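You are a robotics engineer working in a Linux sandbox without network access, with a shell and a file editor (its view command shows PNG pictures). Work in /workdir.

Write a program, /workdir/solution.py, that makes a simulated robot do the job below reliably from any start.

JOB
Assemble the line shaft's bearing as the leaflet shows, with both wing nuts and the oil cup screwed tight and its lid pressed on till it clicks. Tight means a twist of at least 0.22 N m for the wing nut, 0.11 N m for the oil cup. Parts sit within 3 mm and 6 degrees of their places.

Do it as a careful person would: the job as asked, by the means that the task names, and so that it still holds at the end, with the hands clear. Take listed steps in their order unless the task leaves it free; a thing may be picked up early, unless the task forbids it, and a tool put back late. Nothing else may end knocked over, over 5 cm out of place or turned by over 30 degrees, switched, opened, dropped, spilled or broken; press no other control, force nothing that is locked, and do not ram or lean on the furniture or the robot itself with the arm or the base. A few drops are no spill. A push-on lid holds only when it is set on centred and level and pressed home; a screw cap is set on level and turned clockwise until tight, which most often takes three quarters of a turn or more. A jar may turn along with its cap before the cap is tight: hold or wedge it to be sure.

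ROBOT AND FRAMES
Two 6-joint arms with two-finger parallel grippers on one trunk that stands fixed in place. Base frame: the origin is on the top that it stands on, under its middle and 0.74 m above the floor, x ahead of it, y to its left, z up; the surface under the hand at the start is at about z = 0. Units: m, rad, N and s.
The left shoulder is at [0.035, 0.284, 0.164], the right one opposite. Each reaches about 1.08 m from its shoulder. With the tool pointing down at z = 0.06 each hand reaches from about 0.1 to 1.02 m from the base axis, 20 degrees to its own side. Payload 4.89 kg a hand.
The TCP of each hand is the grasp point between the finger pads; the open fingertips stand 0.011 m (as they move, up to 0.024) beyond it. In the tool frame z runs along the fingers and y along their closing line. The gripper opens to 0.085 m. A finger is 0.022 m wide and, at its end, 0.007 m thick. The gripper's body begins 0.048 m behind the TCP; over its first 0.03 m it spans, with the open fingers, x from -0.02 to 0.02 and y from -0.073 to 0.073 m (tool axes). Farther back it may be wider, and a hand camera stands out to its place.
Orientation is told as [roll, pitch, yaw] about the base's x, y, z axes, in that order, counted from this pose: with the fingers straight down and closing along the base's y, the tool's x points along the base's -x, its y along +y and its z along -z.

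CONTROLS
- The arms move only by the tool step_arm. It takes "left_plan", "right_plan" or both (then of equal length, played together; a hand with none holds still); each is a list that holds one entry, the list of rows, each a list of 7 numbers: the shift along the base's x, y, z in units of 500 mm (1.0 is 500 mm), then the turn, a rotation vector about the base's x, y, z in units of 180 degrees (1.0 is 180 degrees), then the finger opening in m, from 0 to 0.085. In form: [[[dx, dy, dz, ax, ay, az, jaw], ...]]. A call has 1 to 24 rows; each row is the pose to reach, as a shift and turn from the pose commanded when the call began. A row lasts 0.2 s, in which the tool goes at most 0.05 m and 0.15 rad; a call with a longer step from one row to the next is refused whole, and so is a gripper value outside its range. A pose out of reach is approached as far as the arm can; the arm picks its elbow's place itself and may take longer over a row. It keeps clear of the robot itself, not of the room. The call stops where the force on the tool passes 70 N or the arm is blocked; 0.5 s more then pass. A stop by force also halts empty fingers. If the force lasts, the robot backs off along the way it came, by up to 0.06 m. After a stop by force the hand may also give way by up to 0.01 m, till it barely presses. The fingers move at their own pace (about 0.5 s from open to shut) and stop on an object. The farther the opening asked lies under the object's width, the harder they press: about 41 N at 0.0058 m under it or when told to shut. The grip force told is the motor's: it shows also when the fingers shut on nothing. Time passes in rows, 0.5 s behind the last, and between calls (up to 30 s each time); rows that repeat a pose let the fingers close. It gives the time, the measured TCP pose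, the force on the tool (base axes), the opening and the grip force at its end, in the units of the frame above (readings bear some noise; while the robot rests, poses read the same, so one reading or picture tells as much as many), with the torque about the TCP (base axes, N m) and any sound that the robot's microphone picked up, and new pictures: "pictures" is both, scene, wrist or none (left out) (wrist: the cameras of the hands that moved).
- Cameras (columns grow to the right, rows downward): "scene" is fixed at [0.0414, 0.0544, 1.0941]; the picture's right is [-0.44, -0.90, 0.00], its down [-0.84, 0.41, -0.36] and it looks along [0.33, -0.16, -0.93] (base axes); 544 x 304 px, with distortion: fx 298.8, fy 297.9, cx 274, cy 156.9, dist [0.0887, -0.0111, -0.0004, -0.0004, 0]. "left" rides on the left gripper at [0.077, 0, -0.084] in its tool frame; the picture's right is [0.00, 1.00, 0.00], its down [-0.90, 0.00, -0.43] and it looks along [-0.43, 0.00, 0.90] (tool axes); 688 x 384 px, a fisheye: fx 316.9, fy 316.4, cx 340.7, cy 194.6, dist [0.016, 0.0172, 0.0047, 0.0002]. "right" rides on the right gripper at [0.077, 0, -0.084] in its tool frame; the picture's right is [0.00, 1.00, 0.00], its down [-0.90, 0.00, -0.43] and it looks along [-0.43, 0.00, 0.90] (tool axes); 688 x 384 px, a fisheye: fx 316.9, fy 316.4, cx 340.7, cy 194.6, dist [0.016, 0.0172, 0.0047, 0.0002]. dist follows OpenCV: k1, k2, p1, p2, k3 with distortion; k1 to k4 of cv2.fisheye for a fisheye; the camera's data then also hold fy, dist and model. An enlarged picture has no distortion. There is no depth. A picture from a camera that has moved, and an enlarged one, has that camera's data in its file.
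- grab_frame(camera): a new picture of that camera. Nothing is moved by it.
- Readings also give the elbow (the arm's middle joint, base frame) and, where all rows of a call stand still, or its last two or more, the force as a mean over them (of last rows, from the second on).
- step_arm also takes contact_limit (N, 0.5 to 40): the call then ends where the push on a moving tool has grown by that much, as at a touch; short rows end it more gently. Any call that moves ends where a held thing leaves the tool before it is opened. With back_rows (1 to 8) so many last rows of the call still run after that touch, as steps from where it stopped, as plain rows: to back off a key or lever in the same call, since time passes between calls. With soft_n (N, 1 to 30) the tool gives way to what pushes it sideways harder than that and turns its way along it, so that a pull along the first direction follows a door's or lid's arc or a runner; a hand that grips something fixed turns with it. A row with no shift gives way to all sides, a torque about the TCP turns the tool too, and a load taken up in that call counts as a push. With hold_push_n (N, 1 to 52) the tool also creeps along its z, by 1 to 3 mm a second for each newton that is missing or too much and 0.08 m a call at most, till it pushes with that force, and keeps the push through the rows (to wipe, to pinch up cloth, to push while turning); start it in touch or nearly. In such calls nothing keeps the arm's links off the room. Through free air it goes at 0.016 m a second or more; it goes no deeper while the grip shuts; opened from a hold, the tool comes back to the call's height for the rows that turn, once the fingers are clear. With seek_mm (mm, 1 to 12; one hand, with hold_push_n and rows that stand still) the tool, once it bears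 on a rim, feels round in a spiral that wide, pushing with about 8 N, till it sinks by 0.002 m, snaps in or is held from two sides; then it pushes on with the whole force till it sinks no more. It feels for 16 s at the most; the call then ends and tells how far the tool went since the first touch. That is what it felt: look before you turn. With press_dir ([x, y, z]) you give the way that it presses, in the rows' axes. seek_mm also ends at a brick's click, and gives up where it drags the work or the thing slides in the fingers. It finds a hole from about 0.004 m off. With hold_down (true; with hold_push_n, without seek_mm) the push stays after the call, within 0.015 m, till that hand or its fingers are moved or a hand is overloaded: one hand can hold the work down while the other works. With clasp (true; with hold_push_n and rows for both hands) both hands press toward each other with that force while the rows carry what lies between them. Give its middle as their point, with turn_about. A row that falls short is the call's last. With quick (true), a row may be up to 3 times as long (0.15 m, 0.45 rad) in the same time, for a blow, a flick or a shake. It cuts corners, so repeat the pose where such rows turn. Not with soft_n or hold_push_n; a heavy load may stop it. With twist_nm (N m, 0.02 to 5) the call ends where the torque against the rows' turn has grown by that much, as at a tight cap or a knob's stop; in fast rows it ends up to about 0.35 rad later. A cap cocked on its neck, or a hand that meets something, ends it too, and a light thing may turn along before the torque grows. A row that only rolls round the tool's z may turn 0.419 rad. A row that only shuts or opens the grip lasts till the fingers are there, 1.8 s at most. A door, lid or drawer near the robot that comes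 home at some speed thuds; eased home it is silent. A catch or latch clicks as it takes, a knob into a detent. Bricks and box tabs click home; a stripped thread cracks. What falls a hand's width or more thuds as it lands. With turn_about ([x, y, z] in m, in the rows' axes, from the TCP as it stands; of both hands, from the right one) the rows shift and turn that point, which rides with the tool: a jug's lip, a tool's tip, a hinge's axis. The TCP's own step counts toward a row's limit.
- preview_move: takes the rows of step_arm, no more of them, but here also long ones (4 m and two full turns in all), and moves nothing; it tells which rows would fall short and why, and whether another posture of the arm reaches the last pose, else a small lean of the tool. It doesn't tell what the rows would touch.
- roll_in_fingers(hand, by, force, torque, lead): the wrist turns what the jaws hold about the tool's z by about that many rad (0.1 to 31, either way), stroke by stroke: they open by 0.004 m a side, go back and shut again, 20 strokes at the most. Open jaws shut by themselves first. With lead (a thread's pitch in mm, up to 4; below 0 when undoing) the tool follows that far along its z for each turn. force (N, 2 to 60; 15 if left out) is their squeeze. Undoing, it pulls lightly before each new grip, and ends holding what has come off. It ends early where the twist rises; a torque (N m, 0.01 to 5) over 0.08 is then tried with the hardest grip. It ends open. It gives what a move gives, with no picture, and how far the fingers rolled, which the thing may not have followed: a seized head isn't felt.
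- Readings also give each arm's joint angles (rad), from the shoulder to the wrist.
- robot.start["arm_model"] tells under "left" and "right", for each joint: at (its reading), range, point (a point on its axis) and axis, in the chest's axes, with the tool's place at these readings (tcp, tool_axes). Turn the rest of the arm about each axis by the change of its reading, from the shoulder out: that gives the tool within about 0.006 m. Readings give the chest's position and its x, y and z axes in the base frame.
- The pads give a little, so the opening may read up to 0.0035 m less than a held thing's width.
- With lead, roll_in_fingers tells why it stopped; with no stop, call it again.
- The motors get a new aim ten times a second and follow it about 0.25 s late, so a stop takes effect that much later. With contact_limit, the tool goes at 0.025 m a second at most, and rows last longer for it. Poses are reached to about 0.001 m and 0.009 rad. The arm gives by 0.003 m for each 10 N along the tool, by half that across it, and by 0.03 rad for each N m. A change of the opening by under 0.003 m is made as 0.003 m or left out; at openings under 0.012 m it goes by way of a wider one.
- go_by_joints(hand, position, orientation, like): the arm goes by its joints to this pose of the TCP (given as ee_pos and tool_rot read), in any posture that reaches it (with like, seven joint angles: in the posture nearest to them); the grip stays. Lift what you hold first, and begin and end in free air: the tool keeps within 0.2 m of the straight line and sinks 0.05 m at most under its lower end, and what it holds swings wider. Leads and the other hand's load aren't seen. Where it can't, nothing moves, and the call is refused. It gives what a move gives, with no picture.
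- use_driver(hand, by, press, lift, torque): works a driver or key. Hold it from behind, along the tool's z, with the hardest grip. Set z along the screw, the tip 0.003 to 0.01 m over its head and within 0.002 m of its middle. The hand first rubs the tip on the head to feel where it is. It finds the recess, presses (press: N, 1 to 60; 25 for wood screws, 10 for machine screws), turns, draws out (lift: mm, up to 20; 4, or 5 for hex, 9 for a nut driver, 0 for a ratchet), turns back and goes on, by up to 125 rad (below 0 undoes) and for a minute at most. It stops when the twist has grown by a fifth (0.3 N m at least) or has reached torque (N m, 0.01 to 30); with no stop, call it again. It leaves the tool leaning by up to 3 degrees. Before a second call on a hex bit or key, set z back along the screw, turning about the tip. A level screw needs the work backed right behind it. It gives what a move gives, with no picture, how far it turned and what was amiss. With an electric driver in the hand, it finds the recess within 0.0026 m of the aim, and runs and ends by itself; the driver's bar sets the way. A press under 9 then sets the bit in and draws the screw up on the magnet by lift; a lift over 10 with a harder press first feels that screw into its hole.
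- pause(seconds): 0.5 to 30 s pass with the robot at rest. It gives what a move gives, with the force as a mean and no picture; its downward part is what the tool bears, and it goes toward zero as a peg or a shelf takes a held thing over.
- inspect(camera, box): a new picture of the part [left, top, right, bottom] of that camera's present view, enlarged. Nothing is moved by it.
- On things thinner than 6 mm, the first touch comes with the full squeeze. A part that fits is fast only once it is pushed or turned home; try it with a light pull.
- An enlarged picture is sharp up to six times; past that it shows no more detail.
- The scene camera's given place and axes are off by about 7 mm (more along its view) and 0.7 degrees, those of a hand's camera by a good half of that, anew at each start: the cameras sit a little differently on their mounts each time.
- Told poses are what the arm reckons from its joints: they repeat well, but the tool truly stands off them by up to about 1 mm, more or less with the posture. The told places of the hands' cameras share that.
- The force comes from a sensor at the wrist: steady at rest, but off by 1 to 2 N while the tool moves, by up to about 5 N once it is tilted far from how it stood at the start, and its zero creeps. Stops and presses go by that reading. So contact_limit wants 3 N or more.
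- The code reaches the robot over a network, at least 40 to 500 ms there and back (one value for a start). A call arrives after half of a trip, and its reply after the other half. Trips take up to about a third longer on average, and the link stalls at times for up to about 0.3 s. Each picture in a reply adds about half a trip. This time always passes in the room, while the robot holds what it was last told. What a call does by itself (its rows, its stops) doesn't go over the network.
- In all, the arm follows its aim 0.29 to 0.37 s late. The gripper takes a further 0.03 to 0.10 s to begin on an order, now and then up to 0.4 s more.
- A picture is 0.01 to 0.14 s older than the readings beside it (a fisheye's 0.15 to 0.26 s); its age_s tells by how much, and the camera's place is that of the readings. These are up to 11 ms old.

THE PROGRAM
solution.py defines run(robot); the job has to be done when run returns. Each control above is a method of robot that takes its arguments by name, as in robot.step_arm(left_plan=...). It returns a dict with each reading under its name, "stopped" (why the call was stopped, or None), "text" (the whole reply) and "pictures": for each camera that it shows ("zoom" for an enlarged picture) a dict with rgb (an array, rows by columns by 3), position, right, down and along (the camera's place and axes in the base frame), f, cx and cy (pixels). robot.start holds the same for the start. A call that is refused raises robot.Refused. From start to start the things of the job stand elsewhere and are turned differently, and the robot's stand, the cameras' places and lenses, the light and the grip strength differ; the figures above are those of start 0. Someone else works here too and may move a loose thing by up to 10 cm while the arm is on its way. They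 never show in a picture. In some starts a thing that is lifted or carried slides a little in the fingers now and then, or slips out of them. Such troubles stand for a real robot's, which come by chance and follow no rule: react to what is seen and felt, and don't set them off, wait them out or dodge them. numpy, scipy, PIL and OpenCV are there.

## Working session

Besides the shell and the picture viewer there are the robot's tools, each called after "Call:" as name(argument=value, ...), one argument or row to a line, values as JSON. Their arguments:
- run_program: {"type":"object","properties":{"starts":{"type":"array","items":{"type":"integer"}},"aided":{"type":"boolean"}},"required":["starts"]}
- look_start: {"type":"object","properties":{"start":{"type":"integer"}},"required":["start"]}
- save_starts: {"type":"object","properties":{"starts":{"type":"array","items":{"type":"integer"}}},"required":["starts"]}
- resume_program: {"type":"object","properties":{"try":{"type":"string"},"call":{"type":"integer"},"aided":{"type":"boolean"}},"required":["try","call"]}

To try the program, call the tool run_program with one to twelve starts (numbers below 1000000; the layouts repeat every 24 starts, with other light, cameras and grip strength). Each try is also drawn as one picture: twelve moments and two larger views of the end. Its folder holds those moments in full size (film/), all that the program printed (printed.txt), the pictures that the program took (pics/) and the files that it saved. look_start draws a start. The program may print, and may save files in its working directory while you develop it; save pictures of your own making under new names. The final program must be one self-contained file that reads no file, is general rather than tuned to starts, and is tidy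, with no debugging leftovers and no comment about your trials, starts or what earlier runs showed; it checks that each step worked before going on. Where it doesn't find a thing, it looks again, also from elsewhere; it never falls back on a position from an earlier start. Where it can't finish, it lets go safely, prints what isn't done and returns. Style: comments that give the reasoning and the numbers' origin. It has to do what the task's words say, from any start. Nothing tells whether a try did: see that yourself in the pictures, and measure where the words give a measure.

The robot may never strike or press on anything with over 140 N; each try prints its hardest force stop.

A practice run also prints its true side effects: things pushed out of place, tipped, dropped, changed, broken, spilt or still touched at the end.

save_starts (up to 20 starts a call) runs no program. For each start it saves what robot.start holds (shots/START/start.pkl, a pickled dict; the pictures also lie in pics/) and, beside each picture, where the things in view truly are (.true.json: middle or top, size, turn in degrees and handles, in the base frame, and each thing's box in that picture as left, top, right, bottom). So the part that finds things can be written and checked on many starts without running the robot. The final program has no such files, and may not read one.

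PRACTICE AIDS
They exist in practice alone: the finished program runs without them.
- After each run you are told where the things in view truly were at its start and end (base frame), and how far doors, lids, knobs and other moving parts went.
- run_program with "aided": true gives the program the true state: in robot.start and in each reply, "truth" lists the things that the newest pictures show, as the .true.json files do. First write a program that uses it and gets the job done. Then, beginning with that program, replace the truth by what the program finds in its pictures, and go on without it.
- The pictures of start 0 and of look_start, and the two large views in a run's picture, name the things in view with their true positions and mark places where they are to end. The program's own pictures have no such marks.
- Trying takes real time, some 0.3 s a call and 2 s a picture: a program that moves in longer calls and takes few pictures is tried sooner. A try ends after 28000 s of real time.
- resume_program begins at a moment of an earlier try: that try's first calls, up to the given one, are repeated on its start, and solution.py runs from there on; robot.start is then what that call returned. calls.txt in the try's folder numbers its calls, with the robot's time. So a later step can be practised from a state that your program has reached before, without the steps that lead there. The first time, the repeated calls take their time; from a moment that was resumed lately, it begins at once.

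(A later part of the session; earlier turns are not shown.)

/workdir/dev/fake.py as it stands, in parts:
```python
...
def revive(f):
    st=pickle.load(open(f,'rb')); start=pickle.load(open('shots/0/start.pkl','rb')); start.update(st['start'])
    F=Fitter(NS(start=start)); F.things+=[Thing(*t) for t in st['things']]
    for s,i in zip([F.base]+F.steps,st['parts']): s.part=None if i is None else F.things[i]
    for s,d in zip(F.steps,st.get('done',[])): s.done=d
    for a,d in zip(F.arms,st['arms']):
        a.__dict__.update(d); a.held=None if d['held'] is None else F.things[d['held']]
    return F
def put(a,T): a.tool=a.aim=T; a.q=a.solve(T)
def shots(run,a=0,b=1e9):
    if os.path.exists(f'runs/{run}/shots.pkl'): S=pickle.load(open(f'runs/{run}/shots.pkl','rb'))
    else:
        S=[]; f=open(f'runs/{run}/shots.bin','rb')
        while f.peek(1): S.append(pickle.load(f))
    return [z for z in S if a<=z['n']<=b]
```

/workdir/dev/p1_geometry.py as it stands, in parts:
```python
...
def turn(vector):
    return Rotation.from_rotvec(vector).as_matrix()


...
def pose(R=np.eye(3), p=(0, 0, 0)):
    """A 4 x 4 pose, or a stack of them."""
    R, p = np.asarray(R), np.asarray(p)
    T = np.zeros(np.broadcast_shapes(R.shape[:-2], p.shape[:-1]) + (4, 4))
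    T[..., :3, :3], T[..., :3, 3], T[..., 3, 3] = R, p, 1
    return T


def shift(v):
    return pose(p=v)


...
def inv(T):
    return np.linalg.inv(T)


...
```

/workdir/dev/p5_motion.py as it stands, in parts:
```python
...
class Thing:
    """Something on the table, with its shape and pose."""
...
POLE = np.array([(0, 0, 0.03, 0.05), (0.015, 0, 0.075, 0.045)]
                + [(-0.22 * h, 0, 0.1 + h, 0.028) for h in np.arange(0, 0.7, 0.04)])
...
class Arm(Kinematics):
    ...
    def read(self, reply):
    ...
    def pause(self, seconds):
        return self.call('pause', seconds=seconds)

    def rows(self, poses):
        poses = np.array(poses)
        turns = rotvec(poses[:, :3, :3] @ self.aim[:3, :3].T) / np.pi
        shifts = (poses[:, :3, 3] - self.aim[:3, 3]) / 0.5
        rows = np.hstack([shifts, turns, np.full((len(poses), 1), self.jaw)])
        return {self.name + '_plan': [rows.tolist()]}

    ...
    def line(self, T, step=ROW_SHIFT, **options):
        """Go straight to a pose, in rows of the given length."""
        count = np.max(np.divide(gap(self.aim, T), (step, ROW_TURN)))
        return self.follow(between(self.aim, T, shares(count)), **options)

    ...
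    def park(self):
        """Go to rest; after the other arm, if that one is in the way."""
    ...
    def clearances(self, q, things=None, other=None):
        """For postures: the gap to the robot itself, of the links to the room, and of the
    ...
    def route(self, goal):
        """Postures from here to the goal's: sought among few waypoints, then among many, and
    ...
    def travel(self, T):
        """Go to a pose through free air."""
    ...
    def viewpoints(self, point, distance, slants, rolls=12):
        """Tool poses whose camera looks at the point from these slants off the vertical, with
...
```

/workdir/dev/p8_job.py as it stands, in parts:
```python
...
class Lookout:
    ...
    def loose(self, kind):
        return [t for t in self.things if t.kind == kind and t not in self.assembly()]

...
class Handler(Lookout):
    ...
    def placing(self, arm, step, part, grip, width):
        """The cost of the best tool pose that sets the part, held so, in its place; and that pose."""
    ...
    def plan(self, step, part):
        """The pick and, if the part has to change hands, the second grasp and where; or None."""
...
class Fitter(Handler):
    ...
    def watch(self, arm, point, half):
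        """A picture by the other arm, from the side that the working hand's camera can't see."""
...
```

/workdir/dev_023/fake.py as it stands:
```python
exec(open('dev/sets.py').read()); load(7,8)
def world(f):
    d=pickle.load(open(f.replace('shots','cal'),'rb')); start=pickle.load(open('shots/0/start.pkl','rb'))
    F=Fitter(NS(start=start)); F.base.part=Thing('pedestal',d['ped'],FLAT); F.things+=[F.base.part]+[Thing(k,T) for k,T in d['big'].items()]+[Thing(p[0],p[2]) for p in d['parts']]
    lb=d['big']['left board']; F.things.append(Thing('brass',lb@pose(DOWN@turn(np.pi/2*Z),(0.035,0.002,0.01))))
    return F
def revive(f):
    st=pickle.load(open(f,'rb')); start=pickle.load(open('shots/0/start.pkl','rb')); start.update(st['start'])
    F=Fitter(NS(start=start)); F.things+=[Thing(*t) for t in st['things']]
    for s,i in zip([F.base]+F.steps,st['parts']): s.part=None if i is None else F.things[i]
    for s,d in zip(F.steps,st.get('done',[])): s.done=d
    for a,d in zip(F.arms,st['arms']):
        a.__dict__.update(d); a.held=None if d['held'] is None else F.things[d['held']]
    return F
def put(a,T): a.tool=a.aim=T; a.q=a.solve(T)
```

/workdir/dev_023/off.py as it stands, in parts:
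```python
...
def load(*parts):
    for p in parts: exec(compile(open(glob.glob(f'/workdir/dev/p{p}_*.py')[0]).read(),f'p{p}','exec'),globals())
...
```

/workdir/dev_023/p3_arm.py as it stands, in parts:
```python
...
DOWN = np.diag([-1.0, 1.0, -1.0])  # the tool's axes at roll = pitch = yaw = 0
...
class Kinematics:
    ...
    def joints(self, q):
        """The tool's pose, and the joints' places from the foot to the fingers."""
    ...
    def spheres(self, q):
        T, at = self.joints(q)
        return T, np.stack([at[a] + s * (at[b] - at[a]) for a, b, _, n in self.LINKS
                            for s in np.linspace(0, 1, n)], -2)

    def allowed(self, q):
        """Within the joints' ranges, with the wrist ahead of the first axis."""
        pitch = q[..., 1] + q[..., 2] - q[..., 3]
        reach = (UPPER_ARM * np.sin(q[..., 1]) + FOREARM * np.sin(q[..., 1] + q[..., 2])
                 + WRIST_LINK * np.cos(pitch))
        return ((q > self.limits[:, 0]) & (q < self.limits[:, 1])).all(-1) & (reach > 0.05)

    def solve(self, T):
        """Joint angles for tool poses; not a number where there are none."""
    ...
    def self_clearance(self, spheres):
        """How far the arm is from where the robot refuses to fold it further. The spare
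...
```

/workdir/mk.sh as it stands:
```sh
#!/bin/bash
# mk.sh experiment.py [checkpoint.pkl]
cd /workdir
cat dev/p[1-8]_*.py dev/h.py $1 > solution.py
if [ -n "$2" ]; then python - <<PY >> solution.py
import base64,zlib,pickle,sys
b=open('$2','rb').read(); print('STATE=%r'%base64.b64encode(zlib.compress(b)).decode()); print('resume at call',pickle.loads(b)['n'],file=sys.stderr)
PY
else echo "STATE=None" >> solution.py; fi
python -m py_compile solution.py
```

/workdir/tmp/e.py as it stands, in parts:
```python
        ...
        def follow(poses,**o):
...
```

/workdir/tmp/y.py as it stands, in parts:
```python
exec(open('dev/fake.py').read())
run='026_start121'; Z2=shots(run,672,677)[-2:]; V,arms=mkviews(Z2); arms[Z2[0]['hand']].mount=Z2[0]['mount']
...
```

```bash
cd /workdir && grep -n "^1107 " runs/026_start123/log.txt; awk '/^1107 /{p=1} /^1136 /{p=0} p' runs/026_start123/log.txt | cut -c1-420
```

```text
1227:1107 t2122.2 step_arm left_plan=8 | [0.3207 0.266  0.2594] F[0.8 1.9 1.3] M[ 0.08 -0.14  0.15] w0.0424 g0.0
1107 t2122.2 step_arm left_plan=8 | [0.3207 0.266  0.2594] F[0.8 1.9 1.3] M[ 0.08 -0.14  0.15] w0.0424 g0.0
1108 t2127.8 step_arm left_plan=24 | [0.3299 0.4996 0.3297] F[-0.7  0.5  1. ] M[-0.1  -0.11  0.04] w0.0424 g0.1
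1109 t2132.6 step_arm right_plan=20 | [0.2372 0.0482 0.1694] F[-0.2 -0.1 -2.1] M[ 0.04 -0.05 -0.01] w0.0296 g21.8
# oil cup: the left arm was stopped: stopped in row 24 (left hand): the arm was blocked (arm near the robot's body); the commanded pose is now the measured one
1119 inspect right
1122 inspect right
1125 inspect right
#    examine cup 0.84 [ 0.2991 -0.2204  0.029 ] 0.0 true-est [-0.1 -0.6 -0. ] tilt 0 yaw -14.0
#    plan ('right', 0.19, 0.03, 0.006, None)
1128 inspect right
# oil cup: the left arm was stopped: out of reach
1146 inspect right
1149 inspect right
1152 inspect right
#    examine cup 0.8 [ 0.2984 -0.2206  0.0291] 0.0 true-est [ 0.6 -0.4 -0.1] tilt 0 yaw 110.0
#    plan ('right', 0.2, 0.03, 0.006, None)
1156 inspect right
# oil cup: the left arm was stopped: out of reach
1174 inspect right
1177 inspect right
1180 inspect right
#    examine cup 0.82 [ 0.2995 -0.2212  0.0291] 0.0 true-est [ 0.5  0.2 -0.1] tilt 0 yaw 117.0
#    plan ('right', 0.21, 0.03, 0.006, None)
1183 inspect right
# oil cup: the left arm was stopped: out of reach
1203 inspect left
1206 inspect left
1209 inspect left
1212 inspect left
1215 inspect left
1218 inspect left
1221 inspect left
1225 inspect right
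1228 inspect right
1231 inspect right
1234 inspect right
1237 inspect right
1240 inspect right
1243 inspect right
1247 inspect left
1250 inspect left
1253 inspect left
1256 inspect left
1260 inspect right
1263 inspect right
1266 inspect right
1269 inspect right
#    found cup [ 0.361 -0.016  0.044] 0.36 true-est [ -61.6 -204.7  -14.6] tilt 0 yaw -63.0
# checkpoint survey5 at call 1269, t 2528, real 2784
1272 inspect right
1275 inspect right
#    examine cup 0.48 [ 0.3606 -0.0163  0.0436] 112.0 true-est [ -61.6 -204.7  -14.6] tilt 0 yaw -63.0
# oil cup: the cup is not where it was
1279 inspect left
1282 inspect left
1285 inspect left
1289 inspect left
1292 inspect left
1295 inspect left
1298 inspect left
1302 inspect right
1305 inspect right
1308 inspect right
1312 inspect right
1315 inspect right
1318 inspect right
1321 inspect right
1325 inspect left
1328 inspect left
1332 inspect left
1335 inspect left
1340 inspect right
1343 inspect right
1347 inspect right
1350 inspect right
#    found cup [ 0.299 -0.22   0.027] 0.39 true-est [ 0.4 -1.2  1.8] tilt 0 yaw -63.0
# checkpoint survey6 at call 1350, t 2740, real 3088
1353 inspect right
1356 inspect right
#    examine cup 0.83 [ 0.2991 -0.2204  0.0286] 0.0 true-est [-0.1 -0.6  0.4] tilt 0 yaw -63.0
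#    plan ('right', 0.24, 0.03, 0.006, None)
1360 inspect right
# oil cup: the left arm was stopped: out of reach
1380 inspect right
1383 inspect right
1386 inspect right
#    examine cup 0.84 [ 0.3007 -0.2205  0.0291] 0.0 true-est [ 0.3 -0.5 -0.1] tilt 0 yaw -164.0
#    plan ('right', 0.28, 0.03, 0.006, None)
1389 inspect right
1401 inspect left
1402 inspect right
#    gauge 0.76 0.84 [1.1, 17.6, 11.1]
1405 inspect left
1406 inspect right
#    gauge 0.74 0.82 [0.4, 10.0, 4.4]
1409 inspect left
1410 inspect right
#    gauge 0.77 0.83 [0.6, 9.7, 9.9]
# oil cup: the cup has slid in the fingers
1421 inspect right
1424 inspect right
1427 inspect right
#    examine cup 0.83 [ 0.2996 -0.221   0.0291] 0.0 true-est [ 0.4 -0.  -0.1] tilt 0 yaw -24.0
#    plan ('right', 0.52, 0.03, 0.006, None)
1430 inspect right
# oil cup: the left arm was stopped: out of reach
1451 inspect left
1454 inspect left
1457 inspect left
1461 inspect left
1464 inspect left
1467 inspect left
1470 inspect left
1474 inspect right
1477 inspect right
1480 inspect right
1484 inspect right
1487 inspect right
1490 inspect right
1493 inspect right
1497 inspect left
1500 inspect left
1504 inspect left
1507 inspect left
1511 inspect right
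1514 inspect right
1518 inspect right
1521 inspect right
#    found cup [ 0.364 -0.02   0.034] 0.28 true-est [ -64.7 -199.5   -4.7] tilt 0 yaw -168.0
# checkpoint survey7 at call 1521, t 3170, real 3570
1524 inspect right
1527 inspect right
#    examine cup 0.48 [ 0.3637 -0.0205  0.0337] 111.0 true-est [ -64.7 -199.5   -4.7] tilt 0 yaw -168.0
# oil cup: the cup is not where it was
1531 inspect left
1534 inspect left
1537 inspect left
1540 inspect left
1543 inspect left
1546 inspect left
1549 inspect left
1553 inspect right
1556 inspect right
1559 inspect right
1562 inspect right
1565 inspect right
1568 inspect right
1571 inspect right
1575 inspect left
1578 inspect left
1581 inspect left
1584 inspect left
1588 inspect right
1591 inspect right
1594 inspect right
1597 inspect right
#    found cup [ 0.299 -0.22   0.029] 0.1 true-est [-0.3 -0.3 -0.5] tilt 0 yaw -168.0
# checkpoint survey8 at call 1597, t 3386, real 3919
1600 inspect right
1603 inspect right
#    examine cup 0.84 [ 0.2991 -0.2198  0.029 ] 0.0 true-est [-0.1 -0.2  0. ] tilt 0 yaw -168.0
#    plan ('right', 0.58, 0.03, 0.006, None)
1606 inspect right
1617 inspect left
1618 inspect right
#    gauge 0.78 0.83 [2.0, 18.1, 16.3]
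1621 inspect left
1622 inspect right
#    gauge 0.76 0.83 [0.2, 10.2, 8.7]
#    lower -0.2 [0.2, 4.0, 5.9] [ 0.7 -0.6 -1.4]
# checkpoint started8 at call 1632, t 3465, real 3987
#    tighten 0.3
1695 inspect right
1698 inspect right
#    inspect 0.81 0.79 [0.2, -0.6, 5.0] true-est [ 1.4 -0.5 -0.8] tilt 0 yaw -103.0
# checkpoint 8 at call 1698, t 3586, real 4132
#    ==== lid
1701 inspect right
1704 inspect right
1707 inspect right
#    examine lid 0.85 [ 0.4424 -0.223   0.012 ] 0.0 true-est [ 0.6  0.  -0. ] tilt 0 yaw 21.0
#    plan ('right', 0.64, 0.014, 0.006, None)
1710 inspect right
#    INJECT drop lid [0.297 0.013 0.182] in pedestal frame [-0.065  0.026  0.181]
# lid: the lid has slipped out
1724 inspect left
1727 inspect left
1730 inspect left
#    examine lid 0.86 [0.2971 0.0133 0.0976] 0.0 true-est [  -9.1 -157.3  -76.6] tilt 127 yaw -166.0
# lid: the lid is not where it was
1733 inspect left
1736 inspect left
1739 inspect left
1743 inspect left
1746 inspect left
1749 inspect left
1752 inspect left
1756 inspect right
1759 inspect right
1762 inspect right
1766 inspect right
1769 inspect right
1772 inspect right
1775 inspect right
#    found lid [ 0.289 -0.144  0.021] 0.55 true-est [-0.8  0.4 -0.1] tilt 127 yaw -166.0
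# checkpoint survey9 at call 1775, t 3728, real 4249
1778 inspect right
1781 inspect right
#    examine lid 0.57 [ 0.2883 -0.1431  0.0199] 126.0 true-est [-0.3 -0.9  1.1] tilt 127 yaw -166.0
#    plan ('right', 0.07, 0.032, 0.006, (0.014, array([0.43, 0.19, 0.13])))
1785 inspect right
1797 inspect right
1798 inspect left
#    gauge 0.7 None None
1803 inspect right
1804 inspect left
#    gauge 0.75 None None
1817 inspect right
1818 inspect left
#    gauge 0.67 0.85 [1.4, 17.9, 7.4]
1821 inspect right
1822 inspect left
#    gauge 0.69 0.83 [0.3, 11.0, 11.0]
#    lower -1.8 [0.2, 1.4, 0.3] [-1.3  0.4  1.3]
1838 inspect left
1841 inspect left
#    inspect 0.8 0.8 [0.2, 0.0, 18.6] true-est [0.7 0.2 0. ] tilt 0 yaw -56.0
# checkpoint 9 at call 1841, t 3841, real 4346
# UNDONE []
# peak MB 586
# real 4348 sim 3845.1 pictures 365
```

```bash
cd /workdir && for r in runs/026_start*; do echo $r $(grep -c step_arm $r/log.txt) $(grep -c step_arm $r/calls.txt) "last:" $(grep step_arm $r/log.txt | tail -1 | cut -c1-40) "of" $(tail -1 $r/calls.txt); done; cat runs/026_start123/printed.txt | tail -20 | cut -c1-300; sed -n 1,5p runs/026_start123/calls.txt
```

```text
runs/026_start120 785 805 last: 1269 t2754.6 step_arm right_plan=16 | [ of 1269 2754.6 s step_arm
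runs/026_start121 386 386 last: 950 t2924.2 step_arm left_plan=17 | [0.3 of 950 2924.2 s step_arm
runs/026_start123 699 1112 last: 1109 t2132.6 step_arm right_plan=20 | [0 of 1842 3845.1 s step_arm
runs/026_start133 997 1017 last: 1729 t3635.4 step_arm right_plan=16 | [ of 1729 3635.4 s step_arm
runs/026_start137 767 782 last: 1218 t2772.1 step_arm right_plan=15 | [ of 1218 2772.1 s step_arm
runs/026_start140 736 753 last: 1169 t2518.7 step_arm right_plan=15 | [ of 1169 2518.7 s step_arm
runs/026_start141 936 965 last: 1623 t3887.7 step_arm right_plan=14 | [ of 1623 3887.7 s step_arm
runs/026_start143 732 750 last: 1142 t2595.7 step_arm left_plan=16 | [0. of 1142 2595.7 s step_arm
UNDONE []
peak MB 586 real 4348 sim 3845.1 pictures 365
1 0.9 s step_arm
2 2.2 s step_arm
3 5.0 s step_arm
4 6.7 s step_arm
5 8.3 s pause
```

```bash
cd /workdir && cat dev/sets.py | head -60; cat > tmp/b.py <<'EOF'
exec(open('dev/fake.py').read())
F=revive('runs/026_start123/cp_survey6.pkl'); L,R=F.arms
step=F.steps[8]; part=F.loose('cup')[0]
z=shots('026_start123',1360,1360)[0]
part.T=[T for k,T in z['things'] if k=='cup'][0]
put(L,L.rest); put(R,z['tool'])
pick,_,_=F.plan(step,part); print(pick.arm.name,pick.cost)
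R.held,R.grip,R.span,R.width=part,inv(pick.grasp),pick.width,0.03
tool=F.placing(R,step,part,R.grip,R.span)[1]
T=shift(0.018*Z)@tool; put(R,T); part.T=T@R.grip; print(T[:3,3],R.q)
class Stop(Exception): pass
def trav(T):
    goal=L.solve(T); way=L.route(goal); b=L.clearances(way)[0]
    print('goal',T[:3,3],goal,'n',len(way))
    for q,bb,s in zip(way[::3],b[::3],L.self_clearance(L.spheres(way)[1])[::3]): print(q,round(bb,3),round(s,3),L.joints(q)[0][:3,3])
    pickle.dump((T,way,R.tool),open('tmp/blocked.pkl','wb'))
    raise Stop
L.travel=trav
try: F.watch(R,part.middle-0.009*Z,0.05)
except Stop: pass
EOF
python tmp/b.py
```

```text
exec(open('dev/off.py').read()); load(1,2,3,4,5,6)
KIND={'half brass':'brass','collared shaft':'shaft','boxwood spacer':'spacer','iron yoke':'yoke','wing nut':'nut','oil cup':'cup','oil cup lid':'lid'}
RUNS=sorted(glob.glob('runs/009_*/shots.pkl')+glob.glob('runs/010_*/shots.pkl'))
def dataset(f,cal=True):
    S=pickle.load(open(f,'rb')); V,arms=mkviews(S)
    for v,z in zip(V,S): v.truth=z['truth'] or []
    c=f.replace('shots','cal')
    if cal and os.path.exists(c):
        d=pickle.load(open(c,'rb'))
        for h in arms: arms[h].mount=d[h]
    return V,arms
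def truth_of(views,name,near=None):
    c=[t for v in views for t in v.truth if t['name']==name]
    if near is not None: c.sort(key=lambda t:np.linalg.norm(np.subtract(t['centre'],near)))
    return c[0] if c else None
right 0.1940810862954425
[0.23711829 0.04947266 0.17322585] [ 0.93968427  0.07451812  1.95232998  2.02729572  1.57085012 -2.1716364 ]
goal [0.10189786 0.08763567 0.21758229] [ 1.62986121 -0.25382212  2.57047014  2.72065109  2.51156261 -1.48159711] n 98
[-0.78398413 -0.60002054  2.02427949  1.42425895  1.57079633 -0.78398413] 0.06 0.092 [0.33 0.5  0.33]
[-0.69530757 -0.61211684  2.01594084  1.48095791  1.71096263 -0.86689124] 0.054 0.081 [0.324119   0.50985649 0.34577527]
[-0.60663101 -0.62421315  2.0076022   1.53765687  1.85112893 -0.94979834] 0.056 0.07 [0.32100449 0.51947945 0.3674635 ]
[-0.51795445 -0.63630945  1.99926355  1.59435584  1.99129523 -1.03270545] 0.061 0.061 [0.31975176 0.52744864 0.39461822]
[-0.42927789 -0.64840576  1.99092491  1.6510548   2.13146153 -1.11561255] 0.054 0.054 [0.31914429 0.53272127 0.42654882]
[-0.34060132 -0.66050206  1.98258626  1.70775376  2.27162783 -1.19851966] 0.05 0.05 [0.31779434 0.53469995 0.46235086]
[-0.25192476 -0.67259837  1.97424762  1.76445272  2.41179413 -1.28142676] 0.048 0.048 [0.31429253 0.53325485 0.50094641]
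[-0.19205342 -0.6714187   1.99443682  1.79051727  2.42364324 -1.28745868] 0.048 0.048 [0.32225116 0.520082   0.49583775]
[-0.10224642 -0.66964918  2.02472063  1.82961409  2.4414169  -1.29650655] 0.048 0.048 [0.33254206 0.49920672 0.48811685]
[-0.01243941 -0.66787967  2.05500444  1.86871091  2.45919056 -1.30555442] 0.048 0.048 [0.34072052 0.47720412 0.48033597]
[ 0.0773676  -0.66611016  2.08528824  1.90780773  2.47696422 -1.31460229] 0.047 0.047 [0.34666213 0.45432835 0.47250585]
[ 0.1671746  -0.66434065  2.11557205  1.94690455  2.49473789 -1.32365016] 0.047 0.047 [0.3502754  0.43084698 0.46463732]
[ 0.25698161 -0.66257114  2.14585586  1.98600137  2.51251155 -1.33269803] 0.047 0.047 [0.35150318 0.40703659 0.45674123]
[ 0.34678861 -0.66080163  2.17613966  2.02509819  2.53028521 -1.34174591] 0.047 0.047 [0.35032343 0.38317839 0.44882852]
[ 0.43659562 -0.65903212  2.20642347  2.06419501  2.54805887 -1.35079378] 0.046 0.046 [0.34674948 0.35955362 0.44091011]
[ 0.52640263 -0.6572626   2.23670728  2.10329183  2.56583253 -1.35984165] 0.046 0.046 [0.34082964 0.33643909 0.43299696]
[ 0.61620963 -0.65549309  2.26699109  2.14238865  2.58360619 -1.36888952] 0.045 0.045 [0.33264633 0.31410271 0.42510004]
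[ 0.70601664 -0.65372358  2.29727489  2.18148547  2.60137986 -1.37793739] 0.045 0.045 [0.32231457 0.29279928 0.41723031]
[ 0.79582365 -0.65195407  2.3275587   2.22058229  2.61915352 -1.38698526] 0.044 0.044 [0.30997997 0.27276643 0.40939869]
[ 0.88563065 -0.65018456  2.35784251  2.25967911  2.63692718 -1.39603313] 0.044 0.044 [0.29581628 0.2542209  0.4016161 ]
[ 0.97543766 -0.64841505  2.38812631  2.29877593  2.65470084 -1.405081  ] 0.043 0.043 [0.28002236 0.23735511 0.39389339]
[ 1.06524466 -0.64664554  2.41841012  2.33787275  2.6724745  -1.41412888] 0.031 0.042 [0.26281889 0.22233424 0.38624138]
[ 1.15505167 -0.64487603  2.44869393  2.37696957  2.69024817 -1.42317675] 0.025 0.041 [0.24444459 0.2092937  0.3786708 ]
[ 1.24485868 -0.64310651  2.47897774  2.41606639  2.70802183 -1.43222462] 0.023 0.04 [0.22515229 0.19833706 0.3711923 ]
[ 1.33466568 -0.641337    2.50926154  2.45516322  2.72579549 -1.44127249] 0.022 0.039 [0.20520466 0.18953463 0.36381647]
[ 1.42447269 -0.63956749  2.53954535  2.49426004  2.74356915 -1.45032036] 0.022 0.038 [0.18486986 0.18292246 0.35655375]
[ 1.51427969 -0.63779798  2.56982916  2.53335686  2.76134281 -1.45936823] 0.029 0.037 [0.16441702 0.178502   0.34941451]
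[ 1.6040867  -0.63602847  2.60011296  2.57245368  2.77911647 -1.4684161 ] 0.036 0.036 [0.14411188 0.1762403  0.34240896]
[ 1.66395804 -0.63484879  2.62030217  2.59851822  2.79096558 -1.47444802] 0.036 0.036 [0.13078494 0.17590027 0.33781786]
[ 1.65608954 -0.54691956  2.60880247  2.62670273  2.72648797 -1.47609781] 0.037 0.037 [0.12476512 0.15204388 0.31323364]
[ 1.64822104 -0.45899033  2.59730277  2.65488724  2.66201036 -1.4777476 ] 0.033 0.039 [0.11836335 0.13015229 0.2865968 ]
[ 1.64035254 -0.3710611   2.58580307  2.68307175  2.59753275 -1.47939739] 0.032 0.042 [0.11157306 0.11039638 0.25810135]
[ 1.63248405 -0.28313187  2.57430337  2.71125625  2.53305514 -1.48104718] 0.035 0.045 [0.10438457 0.09292736 0.22795785]
```

```bash
cd /workdir && python - <<'EOF'
import pickle,numpy as np
T,way,RT=pickle.load(open('tmp/blocked.pkl','rb'))
open('tmp/e5.py','w').write(f'''
def experiment(F,robot):
    L,R=F.arms
    for arm in F.arms:
        x, y, z = arm.tool[:3, 3]
        arm.line(pose(DOWN, (min(x, 0.45), y, max(z, 0.34))))
    L.park(); R.park()
    R.travel(np.array({RT.tolist()}))
    print(robot.start['pictures']['scene']['position'])
    way=np.array({way.tolist()})
    L.route=lambda goal: way
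    call=L.call
    def loud(control,**k):
        r=call(control,**k); print(control,[l for l in r['text'].split('\\n') if not l.startswith(('right','chest'))]); return r
    L.call=loud
    try: L.travel(np.array({T.tolist()}))
    except Trouble as e: print('TROUBLE',e)
    robot.grab_frame(camera='scene')
    L.pause(1.0)
    del L.route
    L.park()
    L.pause(1.0)
''')
EOF
./mk.sh tmp/e5.py
```

```text
(no output)
```

Call:
run_program(
  starts=[123],
  aided=true,
)

```text
start 123: the program ran to its end; ended at 21 s after 9 calls; force stops 0; side effects: none; picture: runs/027_start123/film.png
truly, at the start (base frame, m): bearing pedestal middle [0.238, 0.049, 0.05], turned 171.0 degrees; half brass middle [0.252, 0.235, 0.023], turned -130.0 degrees; half brass middle [0.365, 0.337, 0.023], turned 90.0 degrees; collared shaft middle [0.441, 0.446, 0.018], turned 12.0 degrees; boxwood spacer middle [0.253, 0.359, 0.016], turned -153.0 degrees; boxwood spacer middle [0.211, 0.443, 0.006], turned 23.0 degrees; iron yoke middle [0.214, -0.112, 0.027], turned -151.0 degrees; wing nut middle [0.357, -0.224, 0.017], turned -109.0 degrees; wing nut middle [0.419, -0.093, 0.017], turned 123.0 degrees; oil cup middle [0.324, -0.309, 0.014], turned -169.0 degrees; oil cup lid middle [0.443, -0.223, 0.012], turned 21.0 degrees; bearing leaflet middle [0.607, 0.075, 0.133], turned -85.0 degrees; left bearing board middle [0.33, 0.335, 0.015], turned -90.0 degrees; right bearing board middle [0.329, -0.178, 0.01], turned -95.0 degrees
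truly, at the end (base frame, m): bearing pedestal middle [0.238, 0.049, 0.05], turned 171.0 degrees; half brass middle [0.252, 0.235, 0.023], turned -130.0 degrees; half brass middle [0.365, 0.337, 0.023], turned 90.0 degrees; collared shaft middle [0.441, 0.446, 0.018], turned 12.0 degrees; boxwood spacer middle [0.253, 0.359, 0.016], turned -153.0 degrees; boxwood spacer middle [0.211, 0.443, 0.006], turned 23.0 degrees; iron yoke middle [0.214, -0.112, 0.027], turned -151.0 degrees; wing nut middle [0.357, -0.224, 0.017], turned -109.0 degrees; wing nut middle [0.419, -0.093, 0.017], turned 123.0 degrees; oil cup middle [0.324, -0.309, 0.014], turned -169.0 degrees; oil cup lid middle [0.443, -0.223, 0.012], turned 21.0 degrees; right bearing board middle [0.329, -0.178, 0.01], turned -95.0 degrees; left bearing board middle [0.33, 0.335, 0.015], turned -90.0 degrees; bearing leaflet middle [0.607, 0.075, 0.133], turned -85.0 degrees
truly, parts that move: cabbage seed drawer slides from 0 (shut) to 195 (open) mm: 0 at the start, 0 to 0 on the way, 0 at the end
[ 0.01   -0.7212  0.5447]
step_arm ['t: 19.7', 'left_ee_pos: [0.2454, 0.2106, 0.3794]', 'left_tool_rot: [1.056, 0.733, -1.768]', 'left_contact_force: [0.9, 1.9, -0.7]', 'left_torque: [0.05, -0.03, -0.26]', 'left_gripper_width: 0.0852', 'left_grip_force: 0.0', 'left_joint angles: [1.15, -0.646, 0.0, 2.447, 2.375, 2.691, -1.424]', 'left_elbow: [-0.051, 0.6511, 0.503]', "left joints allow a turn about the tool's z of: [0.0, -1.745]"]
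step_arm ['t: 20.6', 'left_ee_pos: [0.2454, 0.2104, 0.3791]', 'left_tool_rot: [1.054, 0.731, -1.77]', 'left_contact_force: [1.0, 1.8, -0.9]', 'left_torque: [0.07, -0.04, -0.24]', 'left_gripper_width: 0.0852', 'left_grip_force: 0.1', 'left_joint angles: [1.15, -0.646, 0.0, 2.447, 2.37, 2.69, -1.421]', 'left_elbow: [-0.051, 0.6511, 0.503]', "left hand out of reach, approached as far as the arm can: row 1 (row 1: the arm would meet the robot's body; short by 0.031 m and 0.122 rad)", "left joints allow a turn about the tool's z of: [0.0, -1.745]"]
TROUBLE the left arm was stopped: out of reach
Traceback (most recent call last):
  File "solution.py", line 2441, in run
    try: experiment(F,robot)
         ~~~~~~~~~~^^^^^^^^^
  File "solution.py", line 2462, in experiment
    robot.grab_frame(camera='scene')
    ~~~~~~~~~~~~~~~~^^^^^^^^^^^^^^^^
  File "solution.py", line 2409, in call
    line+=f" | {np.round(o[h+'_ee_pos'],4)} F{np.round(o[h+'_contact_force'],1)} M{np.round(o[h+'_torque'],3)} w{o[h+'_gripper_width']} g{o[h+'_grip_force']}"
                         ~^^^^^^^^^^^^^
KeyError: 'left_ee_pos'
peak MB 104 real 11 sim 20.6 pictures 0
```

View /workdir/runs/027_start123/film.png

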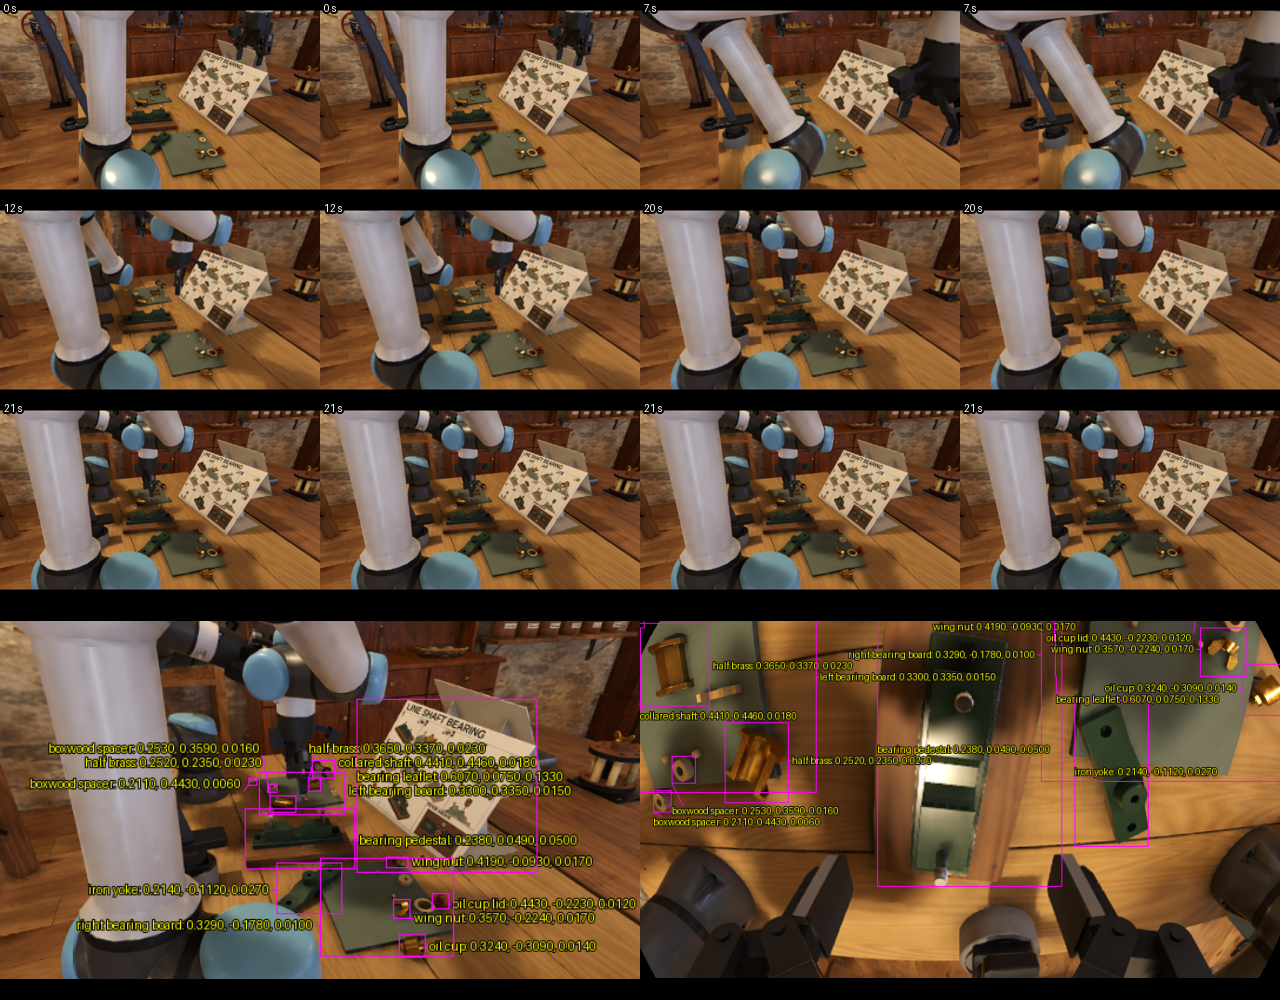

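```bash
cd /workdir && cat > tmp/b2.py <<'EOF'
exec(open('dev/fake.py').read())
F=revive('runs/026_start123/cp_survey6.pkl'); L,R=F.arms
T,way,RT=pickle.load(open('tmp/blocked.pkl','rb')); put(R,RT)
names=[f'L{k}.{i}' for k,l in enumerate(L.LINKS) for i in range(l[3])]
for q in way[60:84:2]:
    s=L.spheres(q)[1]; o=R.spheres(R.q)[1]
    d=np.linalg.norm(s[:,None]-o,axis=-1)-L.RADII[:,None]-L.RADII; i,j=np.unravel_index(d.argmin(),d.shape)
    p=np.linalg.norm(s[3:,None]-POLE[:,:3],axis=-1)-L.RADII[3:,None]-POLE[:,3]; a,b=np.unravel_index(p.argmin(),p.shape)
    dd=np.linalg.norm(s[32:,None]-s[:16],axis=-1)-L.RADII[32:,None]-L.RADII[:16]; u,v=np.unravel_index(dd.argmin(),dd.shape)
    de=np.linalg.norm(s[40:,None]-s[19:28],axis=-1)-L.RADII[40:,None]-L.RADII[19:28]; x,y=np.unravel_index(de.argmin(),de.shape)
    print(q.round(2),'other',names[i],names[j],d.min().round(3),s[i].round(2),'| pole',names[a+3],b,p.min().round(3),'| self',names[32+u],names[v],dd.min().round(3),'|',names[40+x],names[19+y],de.min().round(3))
print(np.array(R.joints(R.q)[1]).round(3))
print(np.array(L.joints(way[66])[1]).round(3))
EOF
python tmp/b2.py
```

```text
[ 0.98 -0.65  2.39  2.3   2.65 -1.41] other L9.0 L6.2 0.078 [0.24 0.19 0.46] | pole L6.2 11 0.155 | self L5.3 L2.3 0.169 | L8.0 L4.8 0.063
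[ 1.04 -0.65  2.41  2.32  2.67 -1.41] other L9.0 L6.2 0.069 [0.22 0.18 0.45] | pole L6.2 11 0.144 | self L5.3 L2.3 0.164 | L8.0 L4.8 0.062
[ 1.1  -0.65  2.43  2.35  2.68 -1.42] other L9.0 L6.2 0.063 [0.21 0.17 0.44] | pole L6.2 11 0.136 | self L5.3 L2.3 0.158 | L8.0 L4.8 0.062
[ 1.16 -0.64  2.45  2.38  2.69 -1.42] other L9.0 L6.2 0.06 [0.19 0.16 0.44] | pole L6.2 11 0.13 | self L5.3 L2.3 0.152 | L8.0 L4.8 0.061
[ 1.21 -0.64  2.47  2.4   2.7  -1.43] other L9.1 L6.2 0.059 [0.21 0.17 0.41] | pole L6.2 11 0.127 | self L5.3 L2.3 0.146 | L8.0 L4.8 0.061
[ 1.27 -0.64  2.49  2.43  2.71 -1.44] other L9.1 L6.2 0.058 [0.19 0.16 0.41] | pole L6.2 10 0.126 | self L5.3 L2.2 0.14 | L8.0 L4.8 0.06
[ 1.33 -0.64  2.51  2.46  2.73 -1.44] other L9.2 L7.1 0.057 [0.21 0.17 0.38] | pole L6.2 10 0.127 | self L5.3 L2.2 0.133 | L8.0 L4.8 0.059
[ 1.39 -0.64  2.53  2.48  2.74 -1.45] other L9.2 L7.1 0.056 [0.2  0.16 0.38] | pole L6.2 10 0.131 | self L5.3 L2.2 0.126 | L8.0 L4.8 0.059
[ 1.45 -0.64  2.55  2.51  2.75 -1.45] other L9.2 L7.1 0.059 [0.18 0.16 0.37] | pole L6.2 10 0.137 | self L5.3 L2.2 0.12 | L8.0 L4.8 0.058
[ 1.51 -0.64  2.57  2.53  2.76 -1.46] other L9.2 L7.1 0.064 [0.17 0.16 0.37] | pole L7.1 10 0.145 | self L5.3 L2.2 0.113 | L8.0 L4.8 0.057
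[ 1.57 -0.64  2.59  2.56  2.77 -1.47] other L9.2 L7.1 0.072 [0.15 0.15 0.36] | pole L7.2 9 0.149 | self L5.3 L2.2 0.106 | L8.0 L4.8 0.057
[ 1.63 -0.64  2.61  2.59  2.79 -1.47] other L9.2 L7.2 0.081 [0.14 0.15 0.36] | pole L7.3 9 0.154 | self L5.3 L2.2 0.1 | L8.0 L4.8 0.056
[[ 0.06  -0.42   0.033]
 [ 0.06  -0.42   0.164]
 [-0.052 -0.339  0.164]
 [-0.033 -0.313  0.588]
 [ 0.073 -0.39   0.588]
 [ 0.281 -0.106  0.415]
 [ 0.178 -0.031  0.415]
 [ 0.237  0.049  0.415]
 [ 0.237  0.049  0.273]
 [ 0.317  0.047  0.271]
 [ 0.236 -0.001  0.248]
 [ 0.236  0.019  0.173]
 [ 0.239  0.099  0.248]
 [ 0.238  0.079  0.173]]
[[ 0.06   0.42   0.033]
 [ 0.06   0.42   0.164]
 [-0.066  0.364  0.164]
 [-0.17   0.598  0.504]
 [-0.05   0.651  0.504]
 [ 0.104  0.302  0.413]
 [-0.012  0.251  0.413]
 [ 0.022  0.174  0.467]
 [ 0.153  0.195  0.415]
 [ 0.166  0.253  0.468]
 [ 0.194  0.165  0.439]
 [ 0.255  0.189  0.398]
 [ 0.157  0.232  0.374]
 [ 0.233  0.229  0.359]]
```

```bash
cd /workdir && python - <<'EOF'
import pickle,numpy as np
T,way,RT=pickle.load(open('tmp/blocked.pkl','rb'))
open('tmp/e5.py','w').write(f'''
def experiment(F,robot):
    L,R=F.arms; raw=robot.r
    for arm in F.arms:
        x, y, z = arm.tool[:3, 3]
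        arm.line(pose(DOWN, (min(x, 0.45), y, max(z, 0.34))))
    L.park(); R.park()
    way=np.array({way.tolist()}); RT=np.array({RT.tolist()})
    L.route=lambda goal: way[:52]
    L.travel(L.joints(way[51])[0]); del L.route
    def pv(arm,poses):
        return raw.preview_move(**arm.rows(poses))['text']
    print('PARKED',pv(L,L.joints(way[52::2])[0])[:900])
    R.travel(RT)
    print('WORKING',pv(L,L.joints(way[52::2])[0])[:900])
    rng=np.random.default_rng(0); data=[]
    F.things.append(Thing('leaflet',shift([0.6,0.075,0])))
    for rep in range(14):
        L.park()
        while True:
            RT=pose(turn(rng.uniform(-3,3)*Z)@turn(rng.uniform(0,0.5)*X)@turn(rng.uniform(-3,3)*Z)@DOWN,(rng.uniform(0.22,0.36),rng.uniform(-0.08,0.08),0.2))
            q=R.solve(RT)
            if not np.isnan(q).any() and min(R.clearances(q))>0.03: break
        R.travel(RT)
        tools,q=L.viewpoints(RT[:3,3]-0.03*Z,0.25,(0.5,0.8,1.0,1.2))
        b,l,h=L.clearances(q); ok=np.flatnonzero((b>0.045)&(l>0.04)&(h>0.1))
        if not len(ok): continue
        k=rng.choice(ok)
        try: L.travel(tools[k])
        except Trouble as e: print(e); continue
        q0=L.q.copy(); done=0
        for _ in range(400):
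            q1=q0+rng.normal(0,1,6)*(0.4,0.3,0.3,0.4,0.4,0.8)
            qs=np.linspace(q0,q1,25)[1:]
            if not L.allowed(qs).all(): continue
            s=L.spheres(qs)[1]; o=R.spheres(R.q)[1]
            d=(np.linalg.norm(s[:,:,None]-o,axis=-1)-L.RADII[:,None]-L.RADII).min((1,2))
            if d.min()>0.03 or L.self_clearance(s).min()<0.015: continue
            try: txt=pv(L,L.joints(qs)[0])
            except raw.Refused as e: continue
            data.append((R.q.copy(),qs,txt)); done+=1
            if done>=16: break
    pickle.dump(data,open('probe.pkl','wb')); print(len(data))
''')
EOF
./mk.sh tmp/e5.py
```

```text
(no output)
```

Call:
run_program(
  starts=[123],
  aided=true,
)

```text
start 123: the program ran to its end; ended at 111 s after 31 calls; force stops 0; side effects: none; picture: runs/028_start123/film.png
truly, at the start (base frame, m): bearing pedestal middle [0.238, 0.049, 0.05], turned 171.0 degrees; half brass middle [0.252, 0.235, 0.023], turned -130.0 degrees; half brass middle [0.365, 0.337, 0.023], turned 90.0 degrees; collared shaft middle [0.441, 0.446, 0.018], turned 12.0 degrees; boxwood spacer middle [0.253, 0.359, 0.016], turned -153.0 degrees; boxwood spacer middle [0.211, 0.443, 0.006], turned 23.0 degrees; iron yoke middle [0.214, -0.112, 0.027], turned -151.0 degrees; wing nut middle [0.357, -0.224, 0.017], turned -109.0 degrees; wing nut middle [0.419, -0.093, 0.017], turned 123.0 degrees; oil cup middle [0.324, -0.309, 0.014], turned -169.0 degrees; oil cup lid middle [0.443, -0.223, 0.012], turned 21.0 degrees; bearing leaflet middle [0.607, 0.075, 0.133], turned -85.0 degrees; left bearing board middle [0.33, 0.335, 0.015], turned -90.0 degrees; right bearing board middle [0.329, -0.178, 0.01], turned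 -95.0 degrees
truly, at the end (base frame, m): bearing pedestal middle [0.238, 0.049, 0.05], turned 171.0 degrees; half brass middle [0.252, 0.235, 0.023], turned -130.0 degrees; half brass middle [0.365, 0.337, 0.023], turned 90.0 degrees; collared shaft middle [0.441, 0.446, 0.018], turned 12.0 degrees; boxwood spacer middle [0.253, 0.359, 0.016], turned -153.0 degrees; boxwood spacer middle [0.211, 0.443, 0.006], turned 23.0 degrees; iron yoke middle [0.214, -0.112, 0.027], turned -151.0 degrees; wing nut middle [0.357, -0.224, 0.017], turned -109.0 degrees; wing nut middle [0.419, -0.093, 0.017], turned 123.0 degrees; oil cup middle [0.324, -0.309, 0.014], turned -169.0 degrees; oil cup lid middle [0.443, -0.223, 0.012], turned 21.0 degrees; right bearing board middle [0.329, -0.178, 0.01], turned -95.0 degrees; bearing leaflet middle [0.607, 0.075, 0.133], turned -85.0 degrees; left bearing board middle [0.33, 0.335, 0.015], turned -90.0 degrees
truly, parts that move: cabbage seed drawer slides from 0 (shut) to 195 (open) mm: 0 at the start, 0 to 0 on the way, 0 at the end
PARKED left hand would fall short: row 9, 10, 11, 12, 13, 14, 15, 16, 17, 18, 19, 20 (row 9: the arm would meet the robot's body; short by 0.017 m and 0.052 rad; another posture of the arm reaches the last pose)
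WORKING left hand would fall short: row 9, 10, 11, 12, 13, 14, 15, 16, 17, 18, 19, 20 (row 9: the arm would meet the robot's body; short by 0.017 m and 0.052 rad; another posture of the arm reaches the last pose)
0
peak MB 307 real 57 sim 111.3 pictures 0
```

```bash
cd /workdir && cat > tmp/e5.py <<'EOF'
def experiment(F,robot):
    L,R=F.arms; raw=robot.r; data=[]
    for arm in F.arms:
        x, y, z = arm.tool[:3, 3]
        arm.line(pose(DOWN, (min(x, 0.45), y, max(z, 0.34))))
    L.park(); R.park()
    print(L.limits)
    for arm,q3s in ((L,np.arange(-0.9,3.7,0.3)),(R,np.arange(-0.6,3.7,0.9))):
        for q3 in q3s:
            q0=np.array([-0.2,0.1,1.0,q3,np.pi/2,0])
            if not arm.allowed(q0): continue
            n=int(np.abs(q0-arm.q).max()/0.05)+2
            r=arm.follow(arm.joints(np.linspace(arm.q,q0,n)[1:])[0])
            if r['stopped'] or np.abs(arm.q-q0).max()>0.05: print('no',q3,r['stopped'],arm.q); continue
            for q5 in np.arange(-np.pi+0.2,np.pi,0.4):
                for end in (2.9,0.24):
                    a=q0+[0,0,0,0,0,q5]; b=a.copy(); b[4]=end
                    qs=np.vstack([np.linspace(q0,a,4)[1:],np.linspace(a,b,22)[1:]])
                    try: txt=raw.preview_move(**arm.rows(arm.joints(qs)[0]))['text']
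                    except raw.Refused as e: txt='REFUSED '+str(e)
                    data.append((arm.name,qs,txt))
        arm.follow(arm.joints(np.linspace(arm.q,arm.solve(arm.rest),90)[1:])[0])
    pickle.dump(data,open('probe.pkl','wb')); print(len(data))
EOF
./mk.sh tmp/e5.py
```

```text
(no output)
```

Call:
run_program(
  starts=[123],
  aided=true,
)

```text
start 123: the program ran to its end; ended at 155 s after 707 calls; force stops 0; side effects: none; picture: runs/029_start123/film.png
truly, at the start (base frame, m): bearing pedestal middle [0.238, 0.049, 0.05], turned 171.0 degrees; half brass middle [0.252, 0.235, 0.023], turned -130.0 degrees; half brass middle [0.365, 0.337, 0.023], turned 90.0 degrees; collared shaft middle [0.441, 0.446, 0.018], turned 12.0 degrees; boxwood spacer middle [0.253, 0.359, 0.016], turned -153.0 degrees; boxwood spacer middle [0.211, 0.443, 0.006], turned 23.0 degrees; iron yoke middle [0.214, -0.112, 0.027], turned -151.0 degrees; wing nut middle [0.357, -0.224, 0.017], turned -109.0 degrees; wing nut middle [0.419, -0.093, 0.017], turned 123.0 degrees; oil cup middle [0.324, -0.309, 0.014], turned -169.0 degrees; oil cup lid middle [0.443, -0.223, 0.012], turned 21.0 degrees; bearing leaflet middle [0.607, 0.075, 0.133], turned -85.0 degrees; left bearing board middle [0.33, 0.335, 0.015], turned -90.0 degrees; right bearing board middle [0.329, -0.178, 0.01], turned -95.0 degrees
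truly, at the end (base frame, m): bearing pedestal middle [0.238, 0.049, 0.05], turned 171.0 degrees; half brass middle [0.252, 0.235, 0.023], turned -130.0 degrees; half brass middle [0.365, 0.337, 0.023], turned 90.0 degrees; collared shaft middle [0.441, 0.446, 0.018], turned 12.0 degrees; boxwood spacer middle [0.253, 0.359, 0.016], turned -153.0 degrees; boxwood spacer middle [0.211, 0.443, 0.006], turned 23.0 degrees; iron yoke middle [0.214, -0.112, 0.027], turned -151.0 degrees; wing nut middle [0.357, -0.224, 0.017], turned -109.0 degrees; wing nut middle [0.419, -0.093, 0.017], turned 123.0 degrees; oil cup middle [0.324, -0.309, 0.014], turned -169.0 degrees; oil cup lid middle [0.443, -0.223, 0.012], turned 21.0 degrees; new carrot seed tin middle [0.42, -0.68, 0.141], turned -74.0 degrees; stone dish middle [0.23, -0.7, 0.146], turned -14.0 degrees; left bearing board middle [0.33, 0.335, 0.015], turned -90.0 degrees; cabbage seed drawer middle [0.372, -0.735, -0.037], slid to 0.0 (shut 0.0, open 0.195)
truly, parts that move: cabbage seed drawer slides from 0 (shut) to 195 (open) mm: 0 at the start, 0 to 0 on the way, 0 at the end
[[-2.9371  2.9371]
 [-1.6281  1.9248]
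 [ 0.3     2.8323]
 [-1.1219  4.7348]
 [ 0.25    2.8916]
 [-3.0243  3.0243]]
672
peak MB 104 real 163 sim 154.6 pictures 0
```

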